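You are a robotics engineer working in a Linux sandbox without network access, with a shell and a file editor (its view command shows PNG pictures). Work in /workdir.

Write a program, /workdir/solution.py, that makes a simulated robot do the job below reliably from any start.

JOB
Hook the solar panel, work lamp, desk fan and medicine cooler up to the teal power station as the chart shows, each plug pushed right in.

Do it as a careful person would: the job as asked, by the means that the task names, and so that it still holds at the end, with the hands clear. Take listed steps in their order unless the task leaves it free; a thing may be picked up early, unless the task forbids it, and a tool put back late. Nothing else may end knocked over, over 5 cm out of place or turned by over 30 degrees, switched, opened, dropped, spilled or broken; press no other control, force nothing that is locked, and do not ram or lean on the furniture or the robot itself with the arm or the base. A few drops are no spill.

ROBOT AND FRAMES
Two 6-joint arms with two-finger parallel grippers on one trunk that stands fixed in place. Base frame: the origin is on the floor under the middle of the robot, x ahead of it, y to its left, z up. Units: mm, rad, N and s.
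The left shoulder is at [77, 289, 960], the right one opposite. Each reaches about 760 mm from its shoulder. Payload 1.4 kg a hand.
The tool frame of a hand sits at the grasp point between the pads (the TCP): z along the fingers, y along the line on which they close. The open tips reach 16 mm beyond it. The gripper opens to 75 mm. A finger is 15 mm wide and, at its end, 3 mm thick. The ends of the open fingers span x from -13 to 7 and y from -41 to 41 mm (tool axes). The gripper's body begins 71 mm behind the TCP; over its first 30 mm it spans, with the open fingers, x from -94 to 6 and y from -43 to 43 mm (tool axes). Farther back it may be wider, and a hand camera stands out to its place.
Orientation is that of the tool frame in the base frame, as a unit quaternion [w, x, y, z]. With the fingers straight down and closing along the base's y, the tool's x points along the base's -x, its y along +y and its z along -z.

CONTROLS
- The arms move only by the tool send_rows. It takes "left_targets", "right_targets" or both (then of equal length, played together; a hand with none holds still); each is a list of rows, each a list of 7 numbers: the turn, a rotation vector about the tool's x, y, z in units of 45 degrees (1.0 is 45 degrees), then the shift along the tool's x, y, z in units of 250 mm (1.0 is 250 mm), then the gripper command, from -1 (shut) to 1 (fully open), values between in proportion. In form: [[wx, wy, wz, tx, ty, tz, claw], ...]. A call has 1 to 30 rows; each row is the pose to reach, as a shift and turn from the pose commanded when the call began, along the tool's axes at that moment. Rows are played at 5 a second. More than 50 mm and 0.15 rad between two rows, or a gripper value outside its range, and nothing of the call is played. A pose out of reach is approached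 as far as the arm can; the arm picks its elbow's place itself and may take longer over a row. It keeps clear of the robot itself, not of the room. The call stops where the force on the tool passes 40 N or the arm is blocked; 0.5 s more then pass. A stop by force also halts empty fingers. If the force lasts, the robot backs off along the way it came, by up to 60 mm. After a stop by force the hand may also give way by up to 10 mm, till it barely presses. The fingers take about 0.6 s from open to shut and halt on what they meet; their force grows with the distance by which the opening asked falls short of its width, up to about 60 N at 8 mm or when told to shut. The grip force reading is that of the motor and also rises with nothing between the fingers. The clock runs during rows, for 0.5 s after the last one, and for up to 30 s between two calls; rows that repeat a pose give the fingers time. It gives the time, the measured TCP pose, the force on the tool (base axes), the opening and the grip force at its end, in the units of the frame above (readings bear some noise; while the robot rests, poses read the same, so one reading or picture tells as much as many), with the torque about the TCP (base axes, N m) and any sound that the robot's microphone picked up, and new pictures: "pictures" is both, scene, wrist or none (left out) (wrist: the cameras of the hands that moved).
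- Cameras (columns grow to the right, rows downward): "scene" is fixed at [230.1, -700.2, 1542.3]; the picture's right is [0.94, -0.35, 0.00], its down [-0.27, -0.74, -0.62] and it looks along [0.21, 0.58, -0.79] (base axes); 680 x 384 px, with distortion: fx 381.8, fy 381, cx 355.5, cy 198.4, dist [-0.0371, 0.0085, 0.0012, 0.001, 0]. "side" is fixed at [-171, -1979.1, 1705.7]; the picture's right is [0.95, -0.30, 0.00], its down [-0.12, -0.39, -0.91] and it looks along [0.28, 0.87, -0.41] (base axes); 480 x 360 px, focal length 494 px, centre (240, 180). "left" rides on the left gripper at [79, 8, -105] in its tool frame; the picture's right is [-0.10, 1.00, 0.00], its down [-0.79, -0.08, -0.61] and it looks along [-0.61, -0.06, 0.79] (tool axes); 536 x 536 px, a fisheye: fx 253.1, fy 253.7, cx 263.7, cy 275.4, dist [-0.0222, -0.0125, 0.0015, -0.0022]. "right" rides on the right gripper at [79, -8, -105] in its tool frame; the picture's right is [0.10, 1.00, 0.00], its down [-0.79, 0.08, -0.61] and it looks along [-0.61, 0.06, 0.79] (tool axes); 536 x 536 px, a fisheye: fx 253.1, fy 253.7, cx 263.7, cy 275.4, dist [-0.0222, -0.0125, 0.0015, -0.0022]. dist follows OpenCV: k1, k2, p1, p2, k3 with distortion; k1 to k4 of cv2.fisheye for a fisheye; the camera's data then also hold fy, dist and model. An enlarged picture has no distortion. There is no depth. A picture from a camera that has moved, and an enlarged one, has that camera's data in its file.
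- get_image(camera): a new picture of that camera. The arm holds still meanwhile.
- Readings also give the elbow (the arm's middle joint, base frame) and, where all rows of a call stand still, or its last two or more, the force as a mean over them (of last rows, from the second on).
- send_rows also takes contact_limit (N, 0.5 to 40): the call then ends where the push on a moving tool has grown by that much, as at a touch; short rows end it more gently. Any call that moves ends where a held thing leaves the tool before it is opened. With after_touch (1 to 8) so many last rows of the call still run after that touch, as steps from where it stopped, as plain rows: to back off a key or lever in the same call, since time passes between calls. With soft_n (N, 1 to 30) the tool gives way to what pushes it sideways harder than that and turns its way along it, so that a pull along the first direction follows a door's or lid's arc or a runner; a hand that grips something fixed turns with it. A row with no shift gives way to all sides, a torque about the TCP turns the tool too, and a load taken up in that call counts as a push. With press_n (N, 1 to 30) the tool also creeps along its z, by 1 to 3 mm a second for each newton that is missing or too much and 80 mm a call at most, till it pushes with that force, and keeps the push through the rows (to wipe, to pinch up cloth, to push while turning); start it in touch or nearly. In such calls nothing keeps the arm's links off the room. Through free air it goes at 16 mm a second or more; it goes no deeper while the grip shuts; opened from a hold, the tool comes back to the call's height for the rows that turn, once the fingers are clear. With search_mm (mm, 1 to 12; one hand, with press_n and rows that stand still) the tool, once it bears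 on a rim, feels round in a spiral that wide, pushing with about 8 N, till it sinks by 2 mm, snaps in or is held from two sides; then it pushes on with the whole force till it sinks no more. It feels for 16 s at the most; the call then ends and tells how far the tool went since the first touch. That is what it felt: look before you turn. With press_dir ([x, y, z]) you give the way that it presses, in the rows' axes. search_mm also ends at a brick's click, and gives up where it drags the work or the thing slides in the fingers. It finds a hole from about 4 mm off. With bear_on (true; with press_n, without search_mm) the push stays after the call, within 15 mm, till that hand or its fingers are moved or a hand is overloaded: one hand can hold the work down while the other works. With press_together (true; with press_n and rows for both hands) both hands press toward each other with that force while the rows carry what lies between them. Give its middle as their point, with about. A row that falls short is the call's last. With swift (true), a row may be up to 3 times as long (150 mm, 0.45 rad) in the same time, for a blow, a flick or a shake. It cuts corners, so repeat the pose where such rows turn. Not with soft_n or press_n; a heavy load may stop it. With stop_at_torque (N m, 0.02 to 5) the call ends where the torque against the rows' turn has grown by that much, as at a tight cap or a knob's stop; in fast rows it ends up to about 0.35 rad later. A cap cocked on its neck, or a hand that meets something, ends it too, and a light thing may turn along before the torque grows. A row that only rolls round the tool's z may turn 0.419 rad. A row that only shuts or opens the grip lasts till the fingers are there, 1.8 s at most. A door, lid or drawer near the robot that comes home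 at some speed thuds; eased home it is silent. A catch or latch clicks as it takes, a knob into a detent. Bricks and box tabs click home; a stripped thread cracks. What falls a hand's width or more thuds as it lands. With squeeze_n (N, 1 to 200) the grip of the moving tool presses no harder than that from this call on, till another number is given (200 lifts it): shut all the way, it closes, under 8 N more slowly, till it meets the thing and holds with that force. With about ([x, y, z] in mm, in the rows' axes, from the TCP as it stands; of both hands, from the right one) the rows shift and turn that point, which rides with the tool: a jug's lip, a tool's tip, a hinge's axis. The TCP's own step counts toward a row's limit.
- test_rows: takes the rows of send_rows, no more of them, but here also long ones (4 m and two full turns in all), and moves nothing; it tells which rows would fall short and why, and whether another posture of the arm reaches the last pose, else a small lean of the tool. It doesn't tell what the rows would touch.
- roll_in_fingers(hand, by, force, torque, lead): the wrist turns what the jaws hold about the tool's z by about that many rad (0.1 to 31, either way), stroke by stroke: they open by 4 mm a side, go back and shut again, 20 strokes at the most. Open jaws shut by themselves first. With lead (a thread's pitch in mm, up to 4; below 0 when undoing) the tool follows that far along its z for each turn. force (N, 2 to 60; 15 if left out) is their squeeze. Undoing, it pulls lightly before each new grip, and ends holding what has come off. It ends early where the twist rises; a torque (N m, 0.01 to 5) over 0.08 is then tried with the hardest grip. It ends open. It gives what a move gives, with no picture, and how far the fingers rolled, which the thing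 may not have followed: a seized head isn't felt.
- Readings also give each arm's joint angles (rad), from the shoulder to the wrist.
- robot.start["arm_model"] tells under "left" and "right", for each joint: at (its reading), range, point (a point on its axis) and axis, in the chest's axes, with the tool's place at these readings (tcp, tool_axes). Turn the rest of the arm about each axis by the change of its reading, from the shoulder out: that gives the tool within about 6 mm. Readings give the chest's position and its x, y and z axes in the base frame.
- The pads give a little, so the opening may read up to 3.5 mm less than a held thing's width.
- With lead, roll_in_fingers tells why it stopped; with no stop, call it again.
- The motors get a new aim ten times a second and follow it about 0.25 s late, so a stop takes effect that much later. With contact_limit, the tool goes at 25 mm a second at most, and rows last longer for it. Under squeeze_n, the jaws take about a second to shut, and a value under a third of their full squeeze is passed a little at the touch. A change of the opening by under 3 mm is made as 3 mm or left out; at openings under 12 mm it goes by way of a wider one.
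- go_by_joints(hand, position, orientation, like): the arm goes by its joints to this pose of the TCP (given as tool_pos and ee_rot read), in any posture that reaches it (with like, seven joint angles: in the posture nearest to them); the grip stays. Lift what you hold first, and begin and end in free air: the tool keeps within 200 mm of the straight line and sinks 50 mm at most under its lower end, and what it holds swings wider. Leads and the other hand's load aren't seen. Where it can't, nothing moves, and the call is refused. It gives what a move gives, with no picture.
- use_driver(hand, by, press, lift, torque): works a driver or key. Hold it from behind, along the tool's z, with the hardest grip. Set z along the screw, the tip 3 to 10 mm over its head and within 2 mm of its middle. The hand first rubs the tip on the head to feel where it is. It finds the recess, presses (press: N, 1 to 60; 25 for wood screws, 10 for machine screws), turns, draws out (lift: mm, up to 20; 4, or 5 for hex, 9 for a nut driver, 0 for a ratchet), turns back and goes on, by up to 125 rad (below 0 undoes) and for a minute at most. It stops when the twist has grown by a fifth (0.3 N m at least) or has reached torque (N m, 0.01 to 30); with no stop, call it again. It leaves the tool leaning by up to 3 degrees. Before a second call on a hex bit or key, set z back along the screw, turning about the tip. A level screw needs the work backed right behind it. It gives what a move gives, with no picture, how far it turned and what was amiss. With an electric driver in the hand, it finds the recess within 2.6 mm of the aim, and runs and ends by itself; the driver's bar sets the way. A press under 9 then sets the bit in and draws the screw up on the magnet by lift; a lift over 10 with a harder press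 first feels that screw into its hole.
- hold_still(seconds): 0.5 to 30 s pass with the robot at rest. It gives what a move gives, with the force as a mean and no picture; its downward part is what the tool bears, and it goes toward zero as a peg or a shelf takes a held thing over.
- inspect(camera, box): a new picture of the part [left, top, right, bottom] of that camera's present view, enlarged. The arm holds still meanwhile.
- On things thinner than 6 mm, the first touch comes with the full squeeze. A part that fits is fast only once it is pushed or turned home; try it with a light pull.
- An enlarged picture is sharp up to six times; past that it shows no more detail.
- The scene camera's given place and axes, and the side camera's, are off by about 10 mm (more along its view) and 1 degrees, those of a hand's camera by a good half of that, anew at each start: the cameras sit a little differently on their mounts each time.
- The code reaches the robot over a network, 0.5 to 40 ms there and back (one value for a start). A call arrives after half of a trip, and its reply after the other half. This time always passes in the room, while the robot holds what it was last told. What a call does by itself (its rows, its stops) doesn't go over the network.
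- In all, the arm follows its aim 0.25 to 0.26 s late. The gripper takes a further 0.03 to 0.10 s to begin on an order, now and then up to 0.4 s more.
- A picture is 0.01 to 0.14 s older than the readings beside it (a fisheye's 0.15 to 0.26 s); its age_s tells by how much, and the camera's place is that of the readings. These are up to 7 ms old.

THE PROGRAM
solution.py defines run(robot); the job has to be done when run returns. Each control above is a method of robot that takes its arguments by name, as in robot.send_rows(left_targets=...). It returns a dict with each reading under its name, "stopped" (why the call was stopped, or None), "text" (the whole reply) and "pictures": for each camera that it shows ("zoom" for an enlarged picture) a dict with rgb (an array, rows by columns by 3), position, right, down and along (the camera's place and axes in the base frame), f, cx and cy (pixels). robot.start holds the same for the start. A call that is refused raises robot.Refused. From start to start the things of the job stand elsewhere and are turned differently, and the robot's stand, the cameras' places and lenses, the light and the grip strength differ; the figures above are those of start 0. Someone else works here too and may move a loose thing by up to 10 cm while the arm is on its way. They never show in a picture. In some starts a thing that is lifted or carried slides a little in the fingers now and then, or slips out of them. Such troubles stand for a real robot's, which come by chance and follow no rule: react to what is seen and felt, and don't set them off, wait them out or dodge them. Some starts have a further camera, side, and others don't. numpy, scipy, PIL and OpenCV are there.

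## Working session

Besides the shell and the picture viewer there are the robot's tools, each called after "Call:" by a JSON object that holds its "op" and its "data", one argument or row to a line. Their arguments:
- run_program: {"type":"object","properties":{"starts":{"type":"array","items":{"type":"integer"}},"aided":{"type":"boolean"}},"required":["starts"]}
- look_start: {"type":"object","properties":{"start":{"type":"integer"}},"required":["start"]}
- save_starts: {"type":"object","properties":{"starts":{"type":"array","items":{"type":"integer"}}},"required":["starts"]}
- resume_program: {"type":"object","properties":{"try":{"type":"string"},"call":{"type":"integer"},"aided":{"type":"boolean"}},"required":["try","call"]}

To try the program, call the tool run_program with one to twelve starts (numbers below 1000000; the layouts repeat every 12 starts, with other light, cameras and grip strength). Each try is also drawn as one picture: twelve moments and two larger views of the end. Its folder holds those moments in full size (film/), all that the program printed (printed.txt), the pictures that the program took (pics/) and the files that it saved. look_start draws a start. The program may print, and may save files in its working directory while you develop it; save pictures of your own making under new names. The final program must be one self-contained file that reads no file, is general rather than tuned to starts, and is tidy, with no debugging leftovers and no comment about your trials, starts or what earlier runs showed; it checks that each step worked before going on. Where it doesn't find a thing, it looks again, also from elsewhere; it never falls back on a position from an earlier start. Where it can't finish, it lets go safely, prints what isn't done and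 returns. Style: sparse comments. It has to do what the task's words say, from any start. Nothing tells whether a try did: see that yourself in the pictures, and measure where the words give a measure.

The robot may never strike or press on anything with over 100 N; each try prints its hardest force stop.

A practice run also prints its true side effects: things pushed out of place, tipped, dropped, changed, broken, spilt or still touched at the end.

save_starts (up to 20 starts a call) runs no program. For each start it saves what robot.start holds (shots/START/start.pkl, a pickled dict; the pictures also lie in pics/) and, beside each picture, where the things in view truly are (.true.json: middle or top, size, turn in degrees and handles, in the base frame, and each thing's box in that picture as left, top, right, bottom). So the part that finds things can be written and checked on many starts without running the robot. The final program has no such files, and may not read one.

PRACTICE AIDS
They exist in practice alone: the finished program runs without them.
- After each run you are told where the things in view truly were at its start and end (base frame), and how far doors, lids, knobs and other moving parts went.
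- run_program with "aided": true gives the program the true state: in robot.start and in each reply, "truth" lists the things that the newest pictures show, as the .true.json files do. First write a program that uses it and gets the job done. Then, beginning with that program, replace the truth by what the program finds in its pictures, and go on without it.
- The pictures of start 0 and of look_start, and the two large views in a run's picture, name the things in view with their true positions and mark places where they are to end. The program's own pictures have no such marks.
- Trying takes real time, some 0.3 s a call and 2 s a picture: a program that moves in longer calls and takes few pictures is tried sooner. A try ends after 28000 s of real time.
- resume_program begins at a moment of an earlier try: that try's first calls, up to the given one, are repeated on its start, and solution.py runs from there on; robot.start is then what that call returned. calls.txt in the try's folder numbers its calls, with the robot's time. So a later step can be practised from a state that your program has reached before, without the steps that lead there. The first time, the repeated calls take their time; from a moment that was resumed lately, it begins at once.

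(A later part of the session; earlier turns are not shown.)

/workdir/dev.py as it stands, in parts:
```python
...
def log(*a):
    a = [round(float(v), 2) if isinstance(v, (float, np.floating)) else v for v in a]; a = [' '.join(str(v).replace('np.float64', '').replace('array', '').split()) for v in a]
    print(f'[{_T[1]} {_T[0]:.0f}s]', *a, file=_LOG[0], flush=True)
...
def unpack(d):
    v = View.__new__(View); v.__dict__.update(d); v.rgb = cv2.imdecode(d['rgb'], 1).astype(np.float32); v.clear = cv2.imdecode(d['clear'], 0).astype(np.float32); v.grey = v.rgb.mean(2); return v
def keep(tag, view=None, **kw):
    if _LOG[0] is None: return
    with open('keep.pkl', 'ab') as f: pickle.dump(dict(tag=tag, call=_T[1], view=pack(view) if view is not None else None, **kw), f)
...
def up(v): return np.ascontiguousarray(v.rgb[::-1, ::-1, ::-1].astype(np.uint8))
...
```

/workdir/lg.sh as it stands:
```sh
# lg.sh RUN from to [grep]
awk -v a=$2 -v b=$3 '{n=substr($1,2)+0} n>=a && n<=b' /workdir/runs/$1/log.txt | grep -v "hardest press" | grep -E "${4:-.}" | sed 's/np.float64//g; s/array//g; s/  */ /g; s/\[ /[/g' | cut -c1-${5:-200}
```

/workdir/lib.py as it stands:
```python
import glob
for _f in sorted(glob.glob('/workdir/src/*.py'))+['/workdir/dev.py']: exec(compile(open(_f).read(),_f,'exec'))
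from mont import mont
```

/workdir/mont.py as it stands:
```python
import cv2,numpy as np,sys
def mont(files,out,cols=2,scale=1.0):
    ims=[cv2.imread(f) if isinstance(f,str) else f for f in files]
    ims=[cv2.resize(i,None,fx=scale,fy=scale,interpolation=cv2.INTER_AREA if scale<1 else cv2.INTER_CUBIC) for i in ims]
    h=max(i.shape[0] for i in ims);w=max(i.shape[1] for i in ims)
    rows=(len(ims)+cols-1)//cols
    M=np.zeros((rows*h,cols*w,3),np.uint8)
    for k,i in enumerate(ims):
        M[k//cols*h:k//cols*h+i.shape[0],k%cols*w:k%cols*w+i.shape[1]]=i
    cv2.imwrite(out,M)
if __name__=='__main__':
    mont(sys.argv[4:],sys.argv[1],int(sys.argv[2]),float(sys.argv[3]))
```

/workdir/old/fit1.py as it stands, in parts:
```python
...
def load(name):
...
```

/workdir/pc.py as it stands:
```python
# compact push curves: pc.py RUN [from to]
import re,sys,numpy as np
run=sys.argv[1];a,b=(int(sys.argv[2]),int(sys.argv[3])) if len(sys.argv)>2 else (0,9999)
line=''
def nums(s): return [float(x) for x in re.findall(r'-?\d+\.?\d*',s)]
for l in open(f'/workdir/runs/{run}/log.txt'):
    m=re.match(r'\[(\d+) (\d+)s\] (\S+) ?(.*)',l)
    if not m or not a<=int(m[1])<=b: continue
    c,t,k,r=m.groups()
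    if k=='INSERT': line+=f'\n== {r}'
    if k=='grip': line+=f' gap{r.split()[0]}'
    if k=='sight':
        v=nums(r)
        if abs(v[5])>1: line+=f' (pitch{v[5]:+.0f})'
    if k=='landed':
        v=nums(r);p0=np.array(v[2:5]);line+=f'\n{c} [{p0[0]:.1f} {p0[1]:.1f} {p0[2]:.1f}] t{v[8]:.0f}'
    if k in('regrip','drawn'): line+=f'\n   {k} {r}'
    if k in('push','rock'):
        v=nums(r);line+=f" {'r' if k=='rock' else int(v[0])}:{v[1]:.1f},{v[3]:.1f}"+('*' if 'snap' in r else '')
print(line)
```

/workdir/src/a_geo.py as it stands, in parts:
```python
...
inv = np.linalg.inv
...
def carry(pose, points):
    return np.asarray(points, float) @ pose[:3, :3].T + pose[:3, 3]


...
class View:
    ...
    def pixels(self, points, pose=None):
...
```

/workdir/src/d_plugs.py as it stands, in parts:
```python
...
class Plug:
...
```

View /workdir/runs/022_start9/film.png

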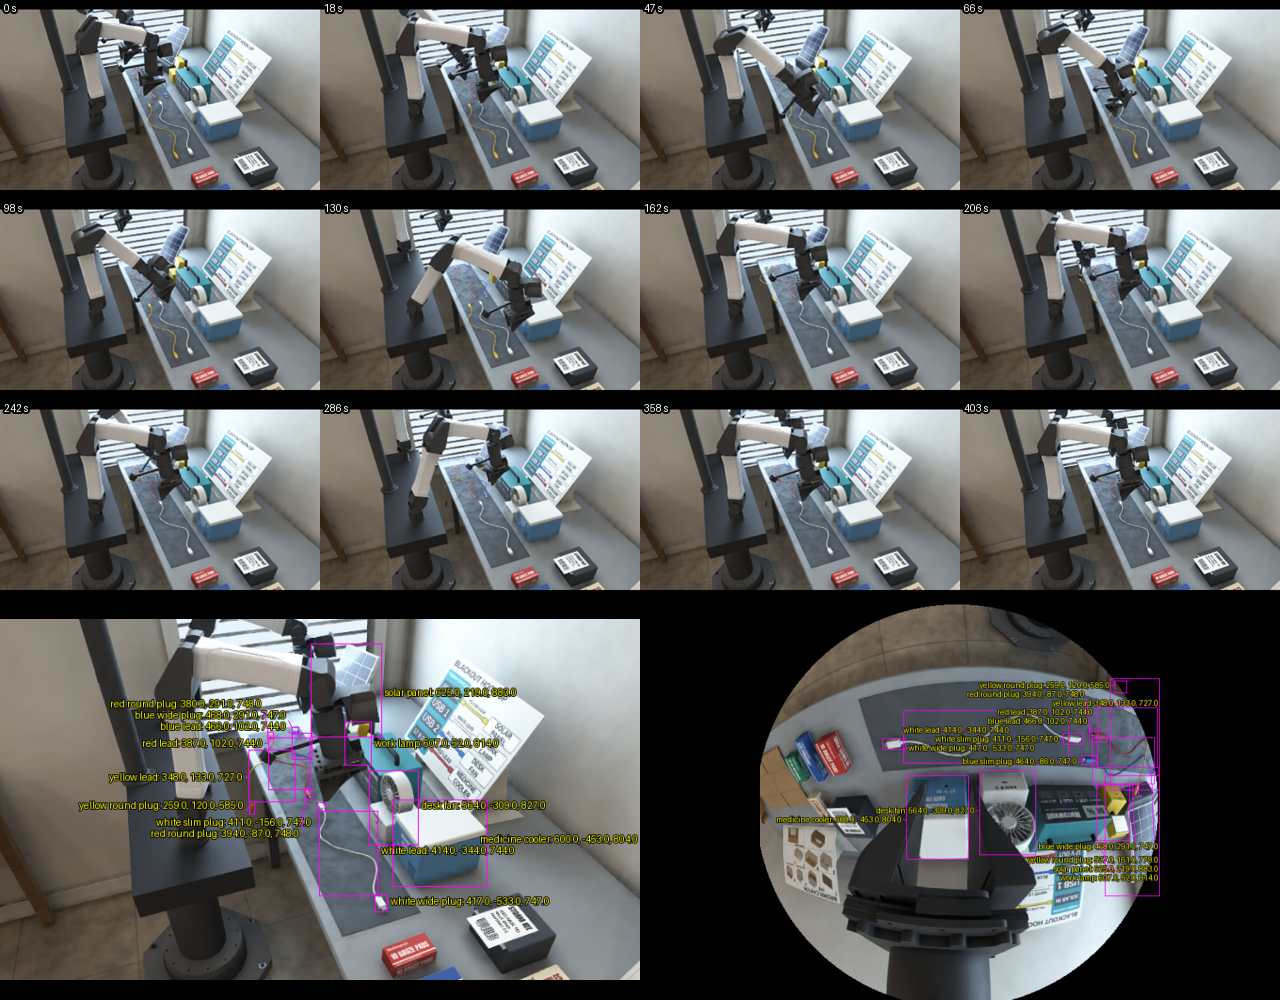

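```bash
cd /workdir && bash lg.sh 022_start0 437 610 | grep -v -E "push|rock|follow|ray" | cut -c1-170 | head -70; python3 pc.py 022_start0 460 530| cut -c1-700; cat sh.py | head -30
```

```text
[437 867s] CHECKPOINT FAN 5 V
[448 889s] examine blue [416. -44.] 1.0 -> [416.55 -44.12 747.48] -98 1.0 [('slim', (0.86)), ('wide', (0.5))] 
[451 896s] examine blue [412. 358.] 0.89 -> [412.44 362.31 747.37] 107 0.86 [('slim', (0.61)), ('wide', (0.86))] 
[451 896s] MOVE blue slim 
[451 896s] plan right to [360. -418.2] -90 merit 72.36 tail [394.22 -21.67] tool z [-0. -0. -1.] 17
[457 912s] down [0.69 1.98 1.61] [0.27 -0.37 -0.3 ]
[458 914s] grip 12.0 [0.65 -0.92 0.66]
[462 926s] CHECKPOINT FAN 5 V
[474 948s] examine blue [360. -416.] 1.0 -> [360.1 -416.85 747.52] -90 1.0 [('slim', (0.86)), ('wide', (0.52))] 
[476 953s] examine blue [422. -8.] 1.0 -> [421.25 -7.17 747.46] 94 1.0 [('slim', (0.87)), ('wide', (0.87))] 
[476 953s] INSERT FAN 5 V right
[480 960s] measure FAN 5 V [523.57 -225.02 778.09] [-4.76 -0.7 0.59] 1.82 0.93
[483 968s] down [-0.04 0.37 2.74] [0.04 -0.24 -0.04]
[485 973s] flat [0.35 -0.58 0.75] [0.18 0.04 0.06] [0.41 0.21 9.96] 12.4
[486 974s] grip 12.0 [-0.55 -0.14 0.84]
[489 982s] sight 0.83 [-0. 0.4 0.1 -0. 0.25 0.27]
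[490 985s] rehearsal [-9.17 1.25 -0. ]
[491 985s] sight 0.79 [0.91 0.4 -4.12 0. 8.6 0.54]
[492 988s] rehearsal [-4.94 -1.89 0.79]
[493 990s] approach [1.77 -0.99 0.52]
[493 990s] landed (0, 0) [1.77 -0.99 0.52] [-0.06 -0.26 -0.3 ] tilt 55.38 clear 6.6
[501 1005s] drawn [-13.64 -2.46 -7.38]
[503 1006s] sight 0.71 [0.27 -0.19 3.92 0. -8.22 0. ]
[504 1009s] rehearsal [-11.1 -1.59 0.8 ]
[505 1012s] rehearsal [-6.78 0.65 1.44]
[506 1012s] sight 0.82 [0.09 -0.07 0.14 0. -0.17 -0.38]
[507 1014s] rehearsal [-6.45 0.23 0.45]
[508 1017s] approach [2.18 0.51 0.92]
[508 1017s] landed (0, 1.0) [2.18 0.51 0.92] [-0.02 0.12 0.1 ] tilt 46.99 clear 5.45
[517 1032s] drawn [-3.16 -0.38 0.22]
[523 1040s] TROUBLE the plug slipped out of the right hand
[523 1040s] CHECKPOINT FAN 5 V
[537 1066s] examine blue [422. -6.] 0.96 -> [421.87 -6.04 747.49] 88 0.99 [('slim', (0.84)), ('wide', (0.87))] 
[539 1069s] examine blue [464. -268.] 0.96 -> [459.05 -264.88 747.57] -1 1.0 [('slim', (0.85)), ('wide', (0.53))] crowded
[539 1069s] MOVE blue slim 
[539 1069s] plan right to [444. -432.9] -60 merit 75.13 tail [423.48 -35.43] tool z [0.64 -0.01 -0.76] 4
[542 1078s] down [1.71 -0.76 2.23] [0.16 -0.39 -0.12]
[543 1080s] grip 10.2 [2.18 -0.27 2.35]
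[543 1080s] TROUBLE the fingers did not close on the blue plug alone
[545 1083s] CHECKPOINT FAN 5 V
[557 1106s] examine blue [422. -6.] 0.98 -> [421.95 -6.04 747.48] 88 0.98 [('slim', (0.84)), ('wide', (0.88))] 
[559 1110s] examine blue [420. -258.] 0.94 -> [418.09 -253.83 747.6 ] 154 0.85 [('slim', (0.66)), ('wide', (0.48))] 
[559 1110s] MOVE blue slim 
[559 1110s] plan right to [324. -432.9] -90 merit 73.71 tail [413.33 -45.05] tool z [0.08 0.19 -0.98] 8
[562 1117s] down [-0.4 0.65 0.26] [-0.12 -0.03 -0.61]
[563 1119s] grip 1.2 [-1.8 -0.23 -0.86]
[563 1119s] TROUBLE the fingers did not close on the blue plug alone
[565 1122s] CHECKPOINT FAN 5 V
[579 1148s] examine blue [422. -6.] 0.97 -> [422.17 -6.33 747.46] 87 0.97 [('slim', (0.84)), ('wide', (0.87))] 
[581 1152s] examine blue [450. -280.] 0.84 -> [447.67 -279.73 747.33] -36 0.89 [('slim', (0.77)), ('wide', (0.54))] 
[581 1152s] MOVE blue slim 
[581 1152s] plan right to [408. -432.9] -75 merit 76.78 tail [421.36 -35.12] tool z [0.52 -0.38 -0.76] 4
[584 1160s] down [2.09 0.87 1.3 ] [-0.18 -0.4 0.13]
[585 1161s] grip 10.0 [2.9 0.11 1.57]
[585 1161s] TROUBLE the fingers did not close on the blue plug alone
[587 1165s] CHECKPOINT FAN 5 V
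[599 1188s] examine blue [424. -8.] 0.98 -> [421.87 -5.98 747.48] 88 0.99 [('slim', (0.84)), ('wide', (0.87))] 
[601 1192s] examine blue [420. -254.] 0.84 -> [423.4 -251.54 747.51] 137 0.7 [('slim', (0.59)), ('wide', (0.41))] 
[603 1194s] examine blue [448. -274.] 0.81 -> [448.26 -274.25 747.35] -27 0.85 [('slim', (0.72)), ('wide', (0.59))] 
[603 1194s] MOVE blue slim 
[603 1194s] plan right to [408. -432.9] -75 merit 76.7 tail [421.06 -35.11] tool z [0.31 -0.16 -0.94] 4
[606 1201s] down [0.4 -0.33 0.85] [0.15 -0.22 0.31]
[607 1202s] grip 10.3 [-1.83 -3.05 0.2 ]
[607 1202s] TROUBLE the fingers did not close on the blue plug alone
[609 1207s] Traceback (most recent call last): File "solution.py", line 1463, in connect history.append(self.advance(socket, history)) ~~~~~~~~~~~~^^^^^^^^^^^^^^^^^ File 
[609 1207s] END real 1310.49

== FAN 5 V right gap12.0 (pitch+9)
493 [1.8 -1.0 0.5] t55 6:4.9,3.5 9:4.8,2.5 r:5.0,1.2 12:4.8,1.0 r:4.8,-1.5
   drawn [-13.64 -2.46 -7.38] (pitch-8)
508 [2.2 0.5 0.9] t47 6:4.4,3.3 9:4.6,3.1 r:4.8,3.0 12:4.7,2.9 r:4.6,2.6 15:5.6,-0.7
   drawn [-3.16 -0.38 0.22]
from lib import *
import sys
run=sys.argv[1];tags=sys.argv[2].split(',');cols=int(sys.argv[3]);sc=float(sys.argv[4])
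rs=[(int(a),int(b)) for a,b in zip(sys.argv[5::2],sys.argv[6::2])] or [(0,1e9)]
ims=[]
with open(f'/workdir/runs/{run}/keep.pkl','rb') as f:
    while True:
        try: k=pickle.load(f)
        except EOFError: break
        if k['tag'] in tags and k['view'] is not None and any(a<=k['call']<=b for a,b in rs):
            v=unpack(k['view']);im=up(v)
            if 'kind' in k: draw_plug(im,v,Plug(k['colour'],k['kind'],k['pose']))
            if 'S' in k:
                n=np.array(v.grey.shape[::-1])-1
                for seg in ([(0,-25,0),(0,-14,0)],[(0,25,0),(0,14,0)],[(0,0,8),(0,0,12)]): cv2.polylines(im,[(n-v.pixels(carry(k['S'],seg))).astype(np.int32)],False,(255,0,255),1)
            cv2.putText(im,f"{k['tag']} {k['call']}",(5,25),0,0.9,(255,0,255),2);ims.append(im)
mont(ims,'v/a.png',cols,sc)
```

```bash
cd /workdir && python3 sh.py 022_start0 own,plug 4 0.55 486 507 538 540 558 560 580 582 602 604; bash lg.sh 022_start0 486 523 | cut -c1-150
```

```text
[486 974s] grip 12.0 [-0.55 -0.14 0.84]
[489 982s] sight 0.83 [-0. 0.4 0.1 -0. 0.25 0.27]
[489 982s] follow 0.78 -0.13 0.95
[490 985s] rehearsal [-9.17 1.25 -0. ]
[491 985s] sight 0.79 [0.91 0.4 -4.12 0. 8.6 0.54]
[491 985s] follow -0.4 0.05 0.92
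[492 988s] rehearsal [-4.94 -1.89 0.79]
[493 990s] approach [1.77 -0.99 0.52]
[493 990s] landed (0, 0) [1.77 -0.99 0.52] [-0.06 -0.26 -0.3 ] tilt 55.38 clear 6.6
[494 992s] push 6 [4.92 0.6 3.47] [-4.6 0.15 -0.26] 
[495 994s] push 9 [4.84 0.39 2.52] [-9.28 -0.79 1.42] 
[496 996s] rock 9 [5. -0.13 1.2 ] [-8.03 0.2 0.24] 
[497 997s] push 12 [4.85 0.54 1. ] [-10.82 -0.08 3.8 ] 
[498 1000s] rock 12 [4.76 0.48 -1.52] [-9.8 -0.35 2.32] 
[501 1005s] drawn [-13.64 -2.46 -7.38]
[503 1006s] sight 0.71 [0.27 -0.19 3.92 0. -8.22 0. ]
[503 1006s] follow -0.14 0.0 0.94
[504 1009s] rehearsal [-11.1 -1.59 0.8 ]
[505 1012s] rehearsal [-6.78 0.65 1.44]
[506 1012s] sight 0.82 [0.09 -0.07 0.14 0. -0.17 -0.38]
[506 1012s] follow 0.23 0.12 0.95
[507 1014s] rehearsal [-6.45 0.23 0.45]
[508 1017s] approach [2.18 0.51 0.92]
[508 1017s] landed (0, 1.0) [2.18 0.51 0.92] [-0.02 0.12 0.1 ] tilt 46.99 clear 5.45
[509 1018s] push 6 [4.4 1.79 3.26] [-3.5 -0.26 0.84] 
[510 1020s] push 9 [4.57 1.22 3.15] [-8.22 -1.4 -0.08] 
[511 1023s] rock 9 [4.85 0.18 3.02] [-8.11 0.03 0.74] 
[512 1024s] push 12 [4.72 0.52 2.86] [-11.46 -0.51 3.89] 
[513 1026s] rock 12 [4.62 0.6 2.59] [-8.58 -0.15 1.01] 
[514 1027s] push 15 [5.61 1.01 -0.67] [-8.9 0.02 1.12] 
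[517 1032s] drawn [-3.16 -0.38 0.22]
[523 1040s] ray FAN 5 V 0.99
[523 1040s] TROUBLE the plug slipped out of the right hand
[523 1040s] CHECKPOINT FAN 5 V
```

View /workdir/v/a.png

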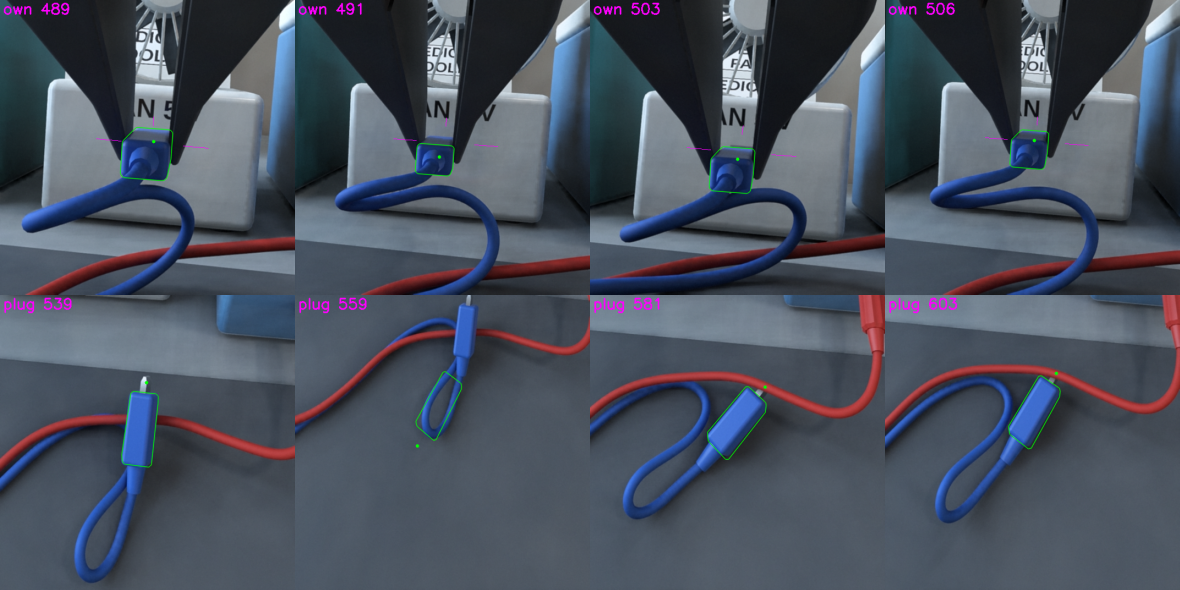

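```bash
cd /workdir; cat ls.py
```

```text
import re,sys,glob,numpy as np
np.set_printoptions(precision=2,suppress=True)
def nums(s): return [float(x) for x in re.findall(r'-?\d+\.?\d*',s)]
R={'left':[],'right':[]}
for pat in sys.argv[1:]:
  for d in glob.glob(f'/workdir/runs/{pat}*'):
    re_=[]
    for l in open(d+'/log.txt'):
        m=re.match(r'\[(\d+) (\d+)s\] (\S+) ?(.*)',l)
        if not m: continue
        c,t,k,r=m.groups()
        if k=='INSERT': side=r.split()[-1]
        if k=='rehearsal': re_.append(nums(r))
        if k=='landed':
            v=nums(r);p=np.array(v[:2]);R[side].append(np.r_[re_[-2][1:3]-p,re_[-1][1:3]-p,v[3:5]-p])
for s,v in R.items(): v=np.array(v);print(s,len(v),'med',np.median(v,0),'mad',1.48*np.median(np.abs(v-np.median(v,0)),0))
```

```bash
cd /workdir && cat > st.py <<'E'
import re,sys,glob,numpy as np,collections
rows=collections.defaultdict(list)
vec=lambda s:[float(x) for x in re.search(r'\[([^\]]*)\]',s).group(1).split()]
for d in sorted(glob.glob(f'/workdir/runs/{sys.argv[1]}_*'),key=lambda d:int(d.split('start')[1])):
    cur=None
    for l in open(d+'/log.txt'):
        m=re.match(r'\[(\d+) (\d+)s\] (\S+) ?(.*)',l)
        if not m: continue
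        c,t,k,r=m.groups()
        if k=='INSERT': lab=r.rsplit(' ',1)[0]
        elif k=='landed': cur=dict(s=d.split('start')[1],p=[vec(r)],end='miss');rows[lab].append(cur)
        elif k in('push','rock') and cur:
            cur['p'].append(vec(r))
            if 'snap' in r: cur['end']='SNAP'
        elif k=='regrip' and cur: cur['end']='regrip';cur=None
for lab,rs in rows.items():
    if len(sys.argv)>2 and not any(a in lab for a in sys.argv[2:]): continue
    print(lab)
    for r in rs:
        f=lambda p:'%.1f,%.1f,%.1f'%tuple(p)
        print('  ',r['s'],f(r['p'][0]),'|',f(r['p'][1]),'|',f(r['p'][min(2,len(r['p'])-1)]),'|',f(r['p'][-1]),r['end'])
E
python3 st.py 022
```

```text
SOLAR OUT
   0 1.2,0.2,-0.2 | 2.8,-1.1,0.5 | 3.4,-0.8,0.6 | 6.3,0.3,-1.2 regrip
   1 1.6,1.9,-0.7 | 3.0,0.7,-0.6 | 3.4,0.7,-0.6 | 9.2,-1.0,-0.8 SNAP
   2 2.0,0.1,0.3 | 1.9,-1.3,0.2 | 2.4,-1.3,0.2 | 9.9,-0.8,0.0 SNAP
   3 0.3,-0.8,0.2 | 0.1,-1.9,0.4 | 0.6,-1.8,0.3 | 6.8,-1.8,-0.5 SNAP
   4 1.5,-0.2,0.3 | 1.3,-1.6,0.2 | 2.5,-1.3,0.2 | 5.9,-1.6,-2.9 regrip
   5 1.5,-0.9,0.5 | 1.8,-1.8,0.8 | 3.6,-1.9,0.9 | 10.6,-1.8,0.1 SNAP
   6 0.6,0.5,-0.7 | -0.2,0.1,-1.0 | -0.1,0.8,-0.8 | 8.9,0.0,-2.4 SNAP
   7 1.2,1.2,0.5 | 1.0,-0.1,0.5 | 3.5,-0.1,0.2 | 9.1,-0.0,-0.3 SNAP
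   8 0.5,-0.3,0.1 | 0.4,-1.1,0.8 | 0.9,-1.0,0.8 | 6.3,-0.4,-0.1 SNAP
   9 1.6,1.1,-0.8 | 2.6,-0.8,-0.0 | 3.5,-0.2,-0.2 | 7.7,0.7,-3.7 regrip
   10 1.0,-0.1,-0.7 | 1.2,0.8,-0.4 | 0.9,1.1,-0.6 | 5.0,0.7,-5.5 regrip
   11 0.3,0.3,-0.2 | 2.9,0.1,-1.1 | 5.2,-1.0,-1.6 | 10.8,-1.7,-2.8 SNAP
SOLAR IN
   0 -0.5,0.6,-0.0 | -0.1,1.0,0.5 | 0.7,2.6,1.0 | 7.2,4.0,-2.2 SNAP
   1 2.3,0.6,-0.4 | 4.1,-0.4,0.3 | 5.7,0.3,0.3 | 11.5,1.0,-0.5 SNAP
   2 1.4,0.1,-0.1 | 1.6,-0.7,-0.5 | 3.3,-0.6,-0.3 | 9.0,-0.3,-2.5 regrip
   3 0.9,0.2,-0.0 | 0.9,-0.4,0.4 | 1.9,-0.1,0.1 | 7.4,1.1,-1.4 regrip
   4 1.9,-0.3,-1.2 | 2.4,-1.4,-1.3 | 3.3,-1.3,-1.4 | 5.7,-0.8,-5.9 regrip
   5 -0.7,0.4,0.3 | -0.4,0.5,0.6 | 0.8,1.4,0.4 | 3.5,2.2,-2.6 regrip
   6 -0.0,-0.0,-1.1 | -0.1,-0.3,-1.1 | 1.3,0.5,-1.2 | 7.3,0.7,-2.0 SNAP
   7 0.5,1.5,0.9 | 0.8,0.9,1.2 | 1.3,1.6,1.3 | 3.4,2.7,-2.3 regrip
   8 -0.2,0.1,-1.0 | -0.2,0.5,-0.9 | 1.0,1.2,-0.6 | 7.3,1.7,-1.1 SNAP
   10 0.6,-0.6,0.0 | 0.2,-0.7,0.4 | 2.2,-0.3,0.4 | 7.9,0.3,-0.5 SNAP
   11 1.1,-0.3,-0.1 | 1.6,-1.1,-0.4 | 3.0,-1.5,-0.9 | 9.1,-1.9,-2.2 SNAP
12 V IN
   0 2.3,-0.0,1.1 | 2.0,-1.4,1.2 | 2.8,-1.6,1.1 | 8.8,-1.2,-0.1 SNAP
   1 0.6,0.3,0.2 | 0.8,-0.4,0.8 | 1.7,-0.2,0.2 | 7.8,-0.3,-0.4 SNAP
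   2 0.5,-0.3,-0.1 | 2.1,-1.1,0.2 | 3.4,-1.5,0.1 | 7.4,-1.1,-2.9 regrip
   3 -0.6,0.4,0.5 | -0.7,-1.0,1.0 | 0.2,-0.6,0.9 | 6.0,-1.7,0.5 SNAP
   4 1.3,-1.2,0.3 | 1.1,-2.0,0.5 | 1.2,-2.5,0.4 | 8.6,-3.4,-0.2 SNAP
   5 0.8,-0.3,0.4 | 0.9,-1.0,0.5 | 2.6,-1.0,0.5 | 8.9,-0.7,-0.0 SNAP
   6 0.8,-1.2,0.2 | 0.8,-2.6,0.2 | 2.3,-2.7,0.2 | 6.0,-1.7,-3.2 regrip
   7 -0.2,-0.3,-0.4 | -0.4,-0.9,-0.3 | 0.9,-0.6,-0.6 | 6.9,-0.6,-1.6 SNAP
   8 0.8,-0.8,0.3 | 0.8,-1.0,0.6 | 1.6,-0.8,0.6 | 8.8,-1.5,-0.3 SNAP
   10 0.5,-0.0,0.3 | 0.4,0.7,0.5 | 1.2,0.8,0.7 | 4.7,-0.1,-2.4 regrip
   11 2.3,1.1,0.1 | 3.3,-0.0,0.4 | 4.3,0.4,0.8 | 11.6,0.6,-0.3 SNAP
12 V OUT
   0 0.1,0.2,0.4 | 0.3,0.9,0.8 | 0.7,0.7,0.5 | 8.2,0.1,-0.4 SNAP
   1 -0.1,-0.1,0.2 | 0.9,0.7,0.4 | 1.6,0.3,0.3 | 7.7,-0.2,-0.3 SNAP
   2 1.1,0.3,0.3 | 2.0,0.1,0.4 | 3.2,-0.4,0.2 | 7.0,-0.7,-2.6 regrip
   3 1.5,0.2,0.3 | 1.2,0.4,0.8 | 1.9,-0.2,1.0 | 9.2,-0.9,-0.4 SNAP
   4 1.6,0.2,-0.1 | 1.9,0.8,-0.1 | 2.2,0.3,-0.0 | 5.2,-0.2,-2.9 regrip
   5 0.7,-0.4,-0.3 | 0.4,-0.3,-0.7 | 0.5,-0.9,-0.7 | 5.7,-0.3,-4.9 regrip
   6 0.7,0.3,0.3 | 0.4,1.3,0.2 | 1.0,1.2,0.2 | 5.1,1.0,-2.5 regrip
   7 1.3,0.0,0.2 | 1.2,1.2,0.3 | 1.4,0.9,0.3 | 5.4,0.4,-3.2 regrip
   8 1.8,-0.2,0.4 | 2.0,0.2,0.7 | 3.1,0.1,0.6 | 10.2,-0.2,-0.1 SNAP
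   10 1.0,-0.3,-0.3 | 2.1,0.5,0.4 | 2.8,-0.4,0.2 | 8.9,-1.1,-1.2 SNAP
   11 0.5,-0.5,0.1 | 0.7,0.3,0.0 | 1.1,-0.1,0.1 | 4.7,-1.0,-4.2 regrip
LAMP 5 V
   0 0.6,-0.1,-0.4 | 1.7,0.1,0.2 | 2.6,0.9,0.4 | 5.5,1.2,-0.1 SNAP
   1 1.2,0.0,0.0 | 1.4,0.4,-0.1 | 2.9,1.1,0.1 | 8.6,2.0,-1.0 SNAP
   2 1.4,0.2,-0.8 | 0.8,-0.6,-1.1 | 0.8,-0.2,-1.4 | 0.5,0.1,-4.6 miss
   2 0.8,0.5,1.1 | 0.4,-0.5,1.0 | 1.6,-0.5,0.7 | 7.4,-0.1,-0.1 SNAP
   3 0.3,-0.9,-0.8 | 0.6,-2.1,-2.1 | 0.9,-3.4,-4.1 | 0.9,-3.9,-9.4 miss
   3 -0.1,-0.0,0.5 | 0.7,0.2,0.4 | 1.2,-1.2,0.7 | 7.6,-3.2,-0.9 SNAP
   4 1.8,-0.0,-0.5 | 1.0,-1.0,-0.6 | 0.8,-1.1,-0.9 | 0.9,-0.6,-1.9 miss
   4 0.6,0.6,0.4 | 0.8,-0.2,0.1 | 0.9,-0.3,0.1 | 7.7,-0.6,-1.0 SNAP
   5 2.3,-0.6,0.6 | 1.9,-0.8,0.8 | 2.0,-0.2,0.8 | 7.5,1.6,-0.1 SNAP
   6 1.3,-0.8,-0.7 | 0.6,0.2,-0.9 | 1.9,0.1,-1.1 | 6.4,-0.4,-1.1 SNAP
   7 0.3,-1.1,0.8 | 0.1,-1.0,1.2 | 0.9,-0.5,1.1 | 5.7,0.5,0.6 SNAP
   8 -0.2,-0.2,0.3 | 0.0,-0.3,0.9 | 0.3,0.2,1.3 | 6.2,2.0,-0.3 SNAP
   10 0.5,0.1,-0.1 | 1.1,-0.8,0.2 | 1.4,0.0,0.1 | 6.7,0.6,-0.4 SNAP
   11 0.0,0.1,-0.1 | -0.4,-0.1,0.1 | 0.2,-0.8,0.1 | 6.0,-1.9,-1.4 SNAP
USB 1
   0 -0.6,0.9,-0.2 | 0.2,1.2,0.4 | 1.1,2.7,0.9 | 7.2,3.6,-1.6 SNAP
   1 1.7,-0.0,0.4 | 1.9,0.0,0.4 | 3.3,1.1,0.5 | 9.2,1.8,-0.6 SNAP
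   2 1.8,0.3,0.1 | 1.9,0.2,-0.4 | 1.9,0.1,-0.6 | 10.3,-0.0,-1.1 SNAP
   3 0.5,0.5,-0.3 | 1.1,-0.1,0.3 | 1.6,0.3,0.3 | 8.7,0.6,-0.7 SNAP
   5 -1.3,0.2,0.2 | -0.8,0.1,0.6 | 0.2,1.5,0.4 | 6.7,2.6,-1.0 SNAP
   6 -0.3,0.4,-0.2 | -1.2,-0.4,-0.1 | 0.7,-0.1,0.5 | 6.0,0.7,-0.1 SNAP
   7 0.5,1.2,-1.8 | 1.1,1.5,-2.0 | 1.3,2.4,-2.1 | 2.6,3.3,-7.2 miss
   7 2.2,0.3,-0.3 | 2.3,0.5,-0.5 | 4.0,1.4,-0.7 | 10.8,1.4,-1.2 SNAP
   8 0.4,0.2,0.2 | 0.3,0.6,0.4 | 1.6,1.8,0.9 | 8.1,2.9,-0.9 SNAP
   10 0.4,-0.1,0.7 | 0.9,-0.1,0.6 | 1.9,0.9,0.5 | 8.0,1.3,-0.2 SNAP
   11 0.5,-0.6,0.5 | 1.4,-1.1,0.1 | 2.1,-1.3,-0.3 | 8.7,-1.1,-0.8 SNAP
FAN 5 V
   0 1.8,-1.0,0.5 | 4.9,0.6,3.5 | 4.8,0.4,2.5 | 4.8,0.5,-1.5 miss
   0 2.2,0.5,0.9 | 4.4,1.8,3.3 | 4.6,1.2,3.1 | 5.6,1.0,-0.7 miss
   1 -0.9,-0.3,-0.1 | -0.8,1.8,0.2 | -0.7,2.0,-0.0 | 4.0,1.3,-0.6 SNAP
   2 1.5,-0.4,-1.1 | 1.9,0.3,-0.4 | 2.4,0.2,-0.5 | 7.6,-0.1,-1.0 SNAP
   3 -1.0,-0.4,-0.3 | -1.1,0.4,0.2 | -0.5,0.3,0.3 | 4.5,-0.4,-0.5 SNAP
   5 0.2,-0.6,0.2 | 0.2,0.1,0.4 | 0.7,-0.1,0.6 | 5.4,-0.1,-0.2 SNAP
   6 2.0,-0.1,-0.6 | 2.5,0.7,-0.4 | 2.5,0.8,-0.7 | 5.7,0.0,-4.2 regrip
   7 0.4,-0.3,-0.0 | 0.6,-1.2,-0.0 | 0.4,-1.5,-0.3 | 6.2,-0.8,-0.6 SNAP
   8 2.1,-1.0,0.5 | 1.4,0.2,0.6 | 1.2,0.1,0.3 | 2.0,0.0,-3.8 miss
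   8 2.0,-0.5,1.5 | 2.2,0.0,2.1 | 2.0,-0.4,1.8 | 2.3,-2.0,-2.9 miss
   8 1.2,0.8,-0.3 | 2.7,0.8,1.1 | 2.9,0.3,1.0 | 2.9,-0.6,-3.0 miss
   8 1.8,-1.3,-1.8 | 3.2,-1.4,-0.4 | 3.4,-1.6,-0.4 | 3.4,-2.6,-4.4 miss
   8 1.6,-1.6,-0.3 | 1.2,0.5,-0.3 | 1.0,0.7,-0.1 | 6.1,0.8,-0.5 SNAP
   10 1.7,0.3,-1.1 | 1.6,0.2,-0.4 | 1.5,-0.5,-0.4 | 2.7,-1.1,-5.0 miss
   10 1.3,0.3,1.0 | 1.7,1.0,1.6 | 1.9,0.6,1.6 | 1.7,-0.2,-2.7 miss
   10 0.7,1.3,-0.3 | 1.8,2.0,1.4 | 2.1,1.3,1.5 | 1.9,0.2,-2.4 miss
   10 2.0,-1.9,0.0 | 2.6,-1.3,0.8 | 2.8,-1.9,0.9 | 2.6,-2.3,-2.1 miss
   10 0.6,-0.9,0.1 | 0.7,-0.4,0.3 | 1.1,-1.2,0.3 | 6.7,-0.9,-0.8 SNAP
   11 1.2,-0.6,0.4 | 1.7,-1.3,0.5 | 2.3,-1.5,0.2 | 7.8,-2.1,-0.1 SNAP
USB 2
   1 1.5,-0.1,-1.2 | 0.6,0.6,-1.3 | 1.0,-0.1,-1.3 | 7.7,-1.6,-6.6 regrip
   2 1.6,-1.1,-0.3 | 2.1,-0.3,0.7 | 1.9,-1.0,0.3 | 2.4,-4.0,-2.9 miss
   2 1.7,-0.9,0.7 | 2.2,-2.1,0.8 | 2.6,-2.7,0.6 | 2.7,-5.6,-5.2 miss
   2 1.8,0.6,-1.2 | 3.4,-0.3,-0.1 | 3.4,-0.8,-0.4 | 11.2,-0.6,-0.9 SNAP
   3 1.2,-0.7,0.3 | 0.8,-0.7,0.4 | 1.7,-0.7,0.5 | 8.5,-1.1,-0.4 SNAP
   5 1.3,0.1,-0.7 | 1.5,-0.1,-0.5 | 2.2,-0.4,-0.3 | 6.7,-2.2,-4.8 regrip
   6 1.3,0.6,0.1 | 1.1,1.7,-0.1 | 1.9,1.1,-0.6 | 9.5,0.6,-1.0 SNAP
   7 1.5,0.6,0.7 | 1.4,1.2,0.4 | 2.4,1.1,0.6 | 8.7,0.8,0.1 SNAP
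   8 1.4,-1.7,-0.1 | 1.7,0.5,0.1 | 1.7,0.0,-0.1 | 7.9,-0.4,-0.9 SNAP
   10 0.8,0.2,0.2 | 0.3,0.3,0.5 | 1.5,-0.9,0.6 | 7.5,-2.4,-4.0 regrip
   11 1.9,-0.7,-0.1 | 2.1,-0.3,-0.1 | 3.0,-0.9,-0.3 | 8.6,-1.2,-0.9 SNAP
```

```bash
cd /workdir && bash lg.sh 022_start8 455 575 "measure|sight|follow|landed|flat|grip|down|drawn" 130; python3 sh.py 022_start8 own,face 5 0.5 455 475 510 515 545 565
```

```text
[461 913s] measure FAN 5 V [507.57 -218.55 777.47] [1.17 0.53 -0.03] -8.53 0.91
[464 922s] down [0.76 -0.21 1.66] [0.07 0.02 -0.16]
[466 926s] flat [1.33 0.71 0.5 ] [0.05 -0.03 0.09] [-0.31 -0.59 6.55] 12.6
[467 928s] grip 11.8 [0.75 -1.05 0.34]
[470 936s] sight 0.84 [0.23 0.32 -0.54 -0. 1.08 0.31]
[470 936s] follow 0.51 -0.23 0.95
[473 941s] sight 0.85 [1.06 0.32 -4.35 -0. 8.97 0.5 ]
[473 941s] follow -0.2 -0.24 0.87
[476 949s] landed (0, 0) [2.08 -1.04 0.46] [0.02 0.21 -0.36] tilt 56.7 clear 6.17
[484 962s] drawn [-12. -3.37 -5.87]
[486 964s] sight 0.87 [0.4 0.09 -0.21 0. 0.9 -0.08]
[486 964s] follow -0.03 0.55 0.84
[488 966s] sight 0.87 [0.28 0.09 -0.61 -0. 1.35 0.25]
[488 966s] follow -0.4 -0.43 0.92
[490 971s] landed (0, 1.0) [1.98 -0.54 1.48] [0.3 -0.27 -0.03] tilt 58.95 clear 7.25
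[498 985s] drawn [-11.95 -2.79 -5.33]
[500 987s] sight 0.87 [0.26 0.04 0.23 -0. -0.42 -0.1 ]
[500 987s] follow 0.4 0.87 0.92
[502 989s] sight 0.86 [0.33 0.01 -0.31 -0. 0.56 0.2 ]
[502 989s] follow -0.49 -1.01 0.93
[504 994s] landed (1.2, -0.5) [1.25 0.75 -0.28] [0.07 0.06 -0.16] tilt 59.09 clear 7.87
[512 1008s] drawn [-12.75 -2.68 -6.99]
[514 1010s] sight 0.87 [0.14 -0. 0.16 -0. -0.4 -0.24]
[514 1010s] follow 0.56 0.93 0.94
[516 1012s] sight 0.88 [0.22 0.02 0.14 0. -0.27 -0.11]
[516 1012s] follow 0.06 -0.67 0.9
[518 1017s] landed (-1.2, -0.5) [1.76 -1.33 -1.84] [0.01 -0.03 -0.17] tilt 58.42 clear 8.1
[526 1031s] drawn [-12.59 -4.33 -6.27]
[552 1083s] measure FAN 5 V [508.3 -218.63 777.19] [0.67 -0.5 -0.04] -8.57 0.85
[556 1091s] down [0.41 -0.69 3.14] [0.07 0.09 -0.18]
[558 1096s] flat [1.18 -0.17 2.95] [0.1 -0.2 -0.07] [-2.35 -0.24 11.03] 12.2
[559 1097s] grip 11.8 [1.11 -0.34 2.98]
[561 1100s] sight 0.84 [0.26 0.29 -1.58 -0. 1.96 0.42]
[561 1100s] follow 0.12 0.03 0.89
[563 1103s] sight 0.86 [0.25 0.11 -0.06 0. 0.04 0.12]
[563 1103s] follow -0.32 0.1 0.89
[567 1113s] landed (0, 0) [1.58 -1.57 -0.34] [-0.28 -0.04 -0.5 ] tilt 49.01 clear 4.43
```

View /workdir/v/a.png

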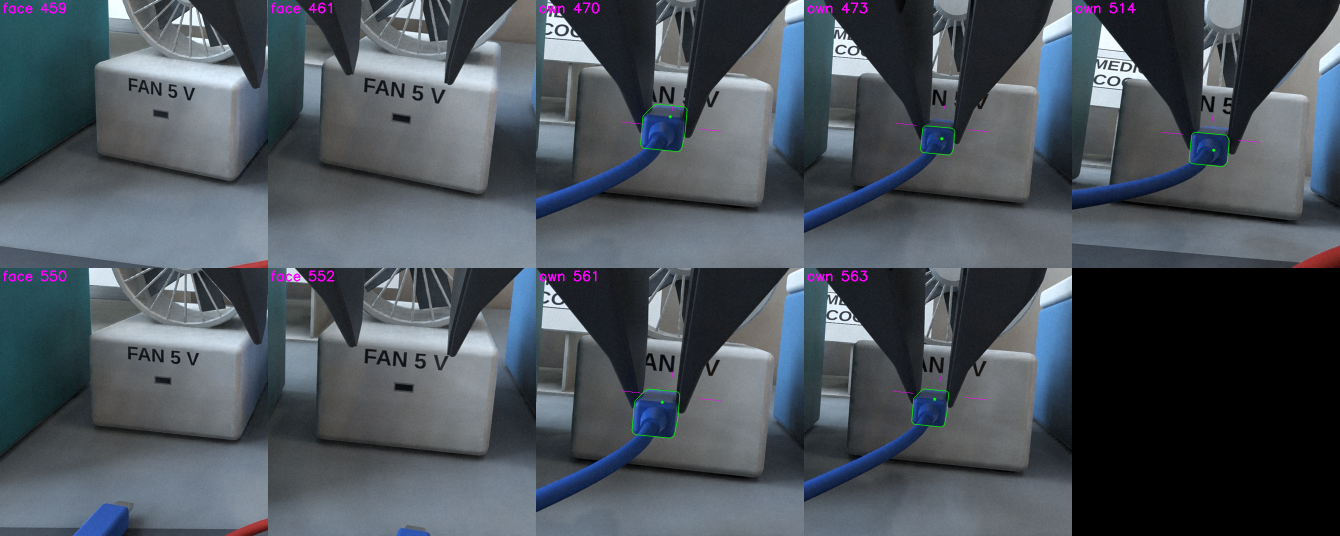

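```bash
cd /workdir && cat lib.py; cat > t10.py <<'E'
from lib import *
import glob,sys
out=[]
for d in sorted(glob.glob('runs/022_*'),key=lambda d:int(d.split('start')[1])):
    with open(d+'/keep.pkl','rb') as f:
        while True:
            try: k=pickle.load(f)
            except EOFError: break
            if k['tag']=='own': k['run']=d[5:];out.append(k)
pickle.dump(out,open('own22.pkl','wb'));print(len(out))
ims=[]
for k in out:
    if k['colour']=='blue' and k['kind']=='slim' and len([1 for i in ims if i[0]==k['run']])<2:
        v=unpack(k['view']);im=up(v);p=Plug(k['colour'],k['kind'],k['pose']);n=np.array(v.grey.shape[::-1])-1
        c=(n-v.pixels(p.middle)).astype(int);s=int(v.focal[0]/carry(inv(v.pose),p.middle)[2]*16)
        im=cv2.resize(im[c[1]-s:c[1]+s,c[0]-s:c[0]+s],(200,200),interpolation=cv2.INTER_CUBIC)
        cv2.putText(im,k['run'][9:]+' %d'%k['call'],(3,15),0,0.5,(255,0,255),1);ims.append((k['run'],im))
mont([i[1] for i in ims],'v/a.png',6,1)
E
python3 t10.py
```

```text
import glob
for _f in sorted(glob.glob('/workdir/src/*.py'))+['/workdir/dev.py']: exec(compile(open(_f).read(),_f,'exec'))
from mont import mont
201
```

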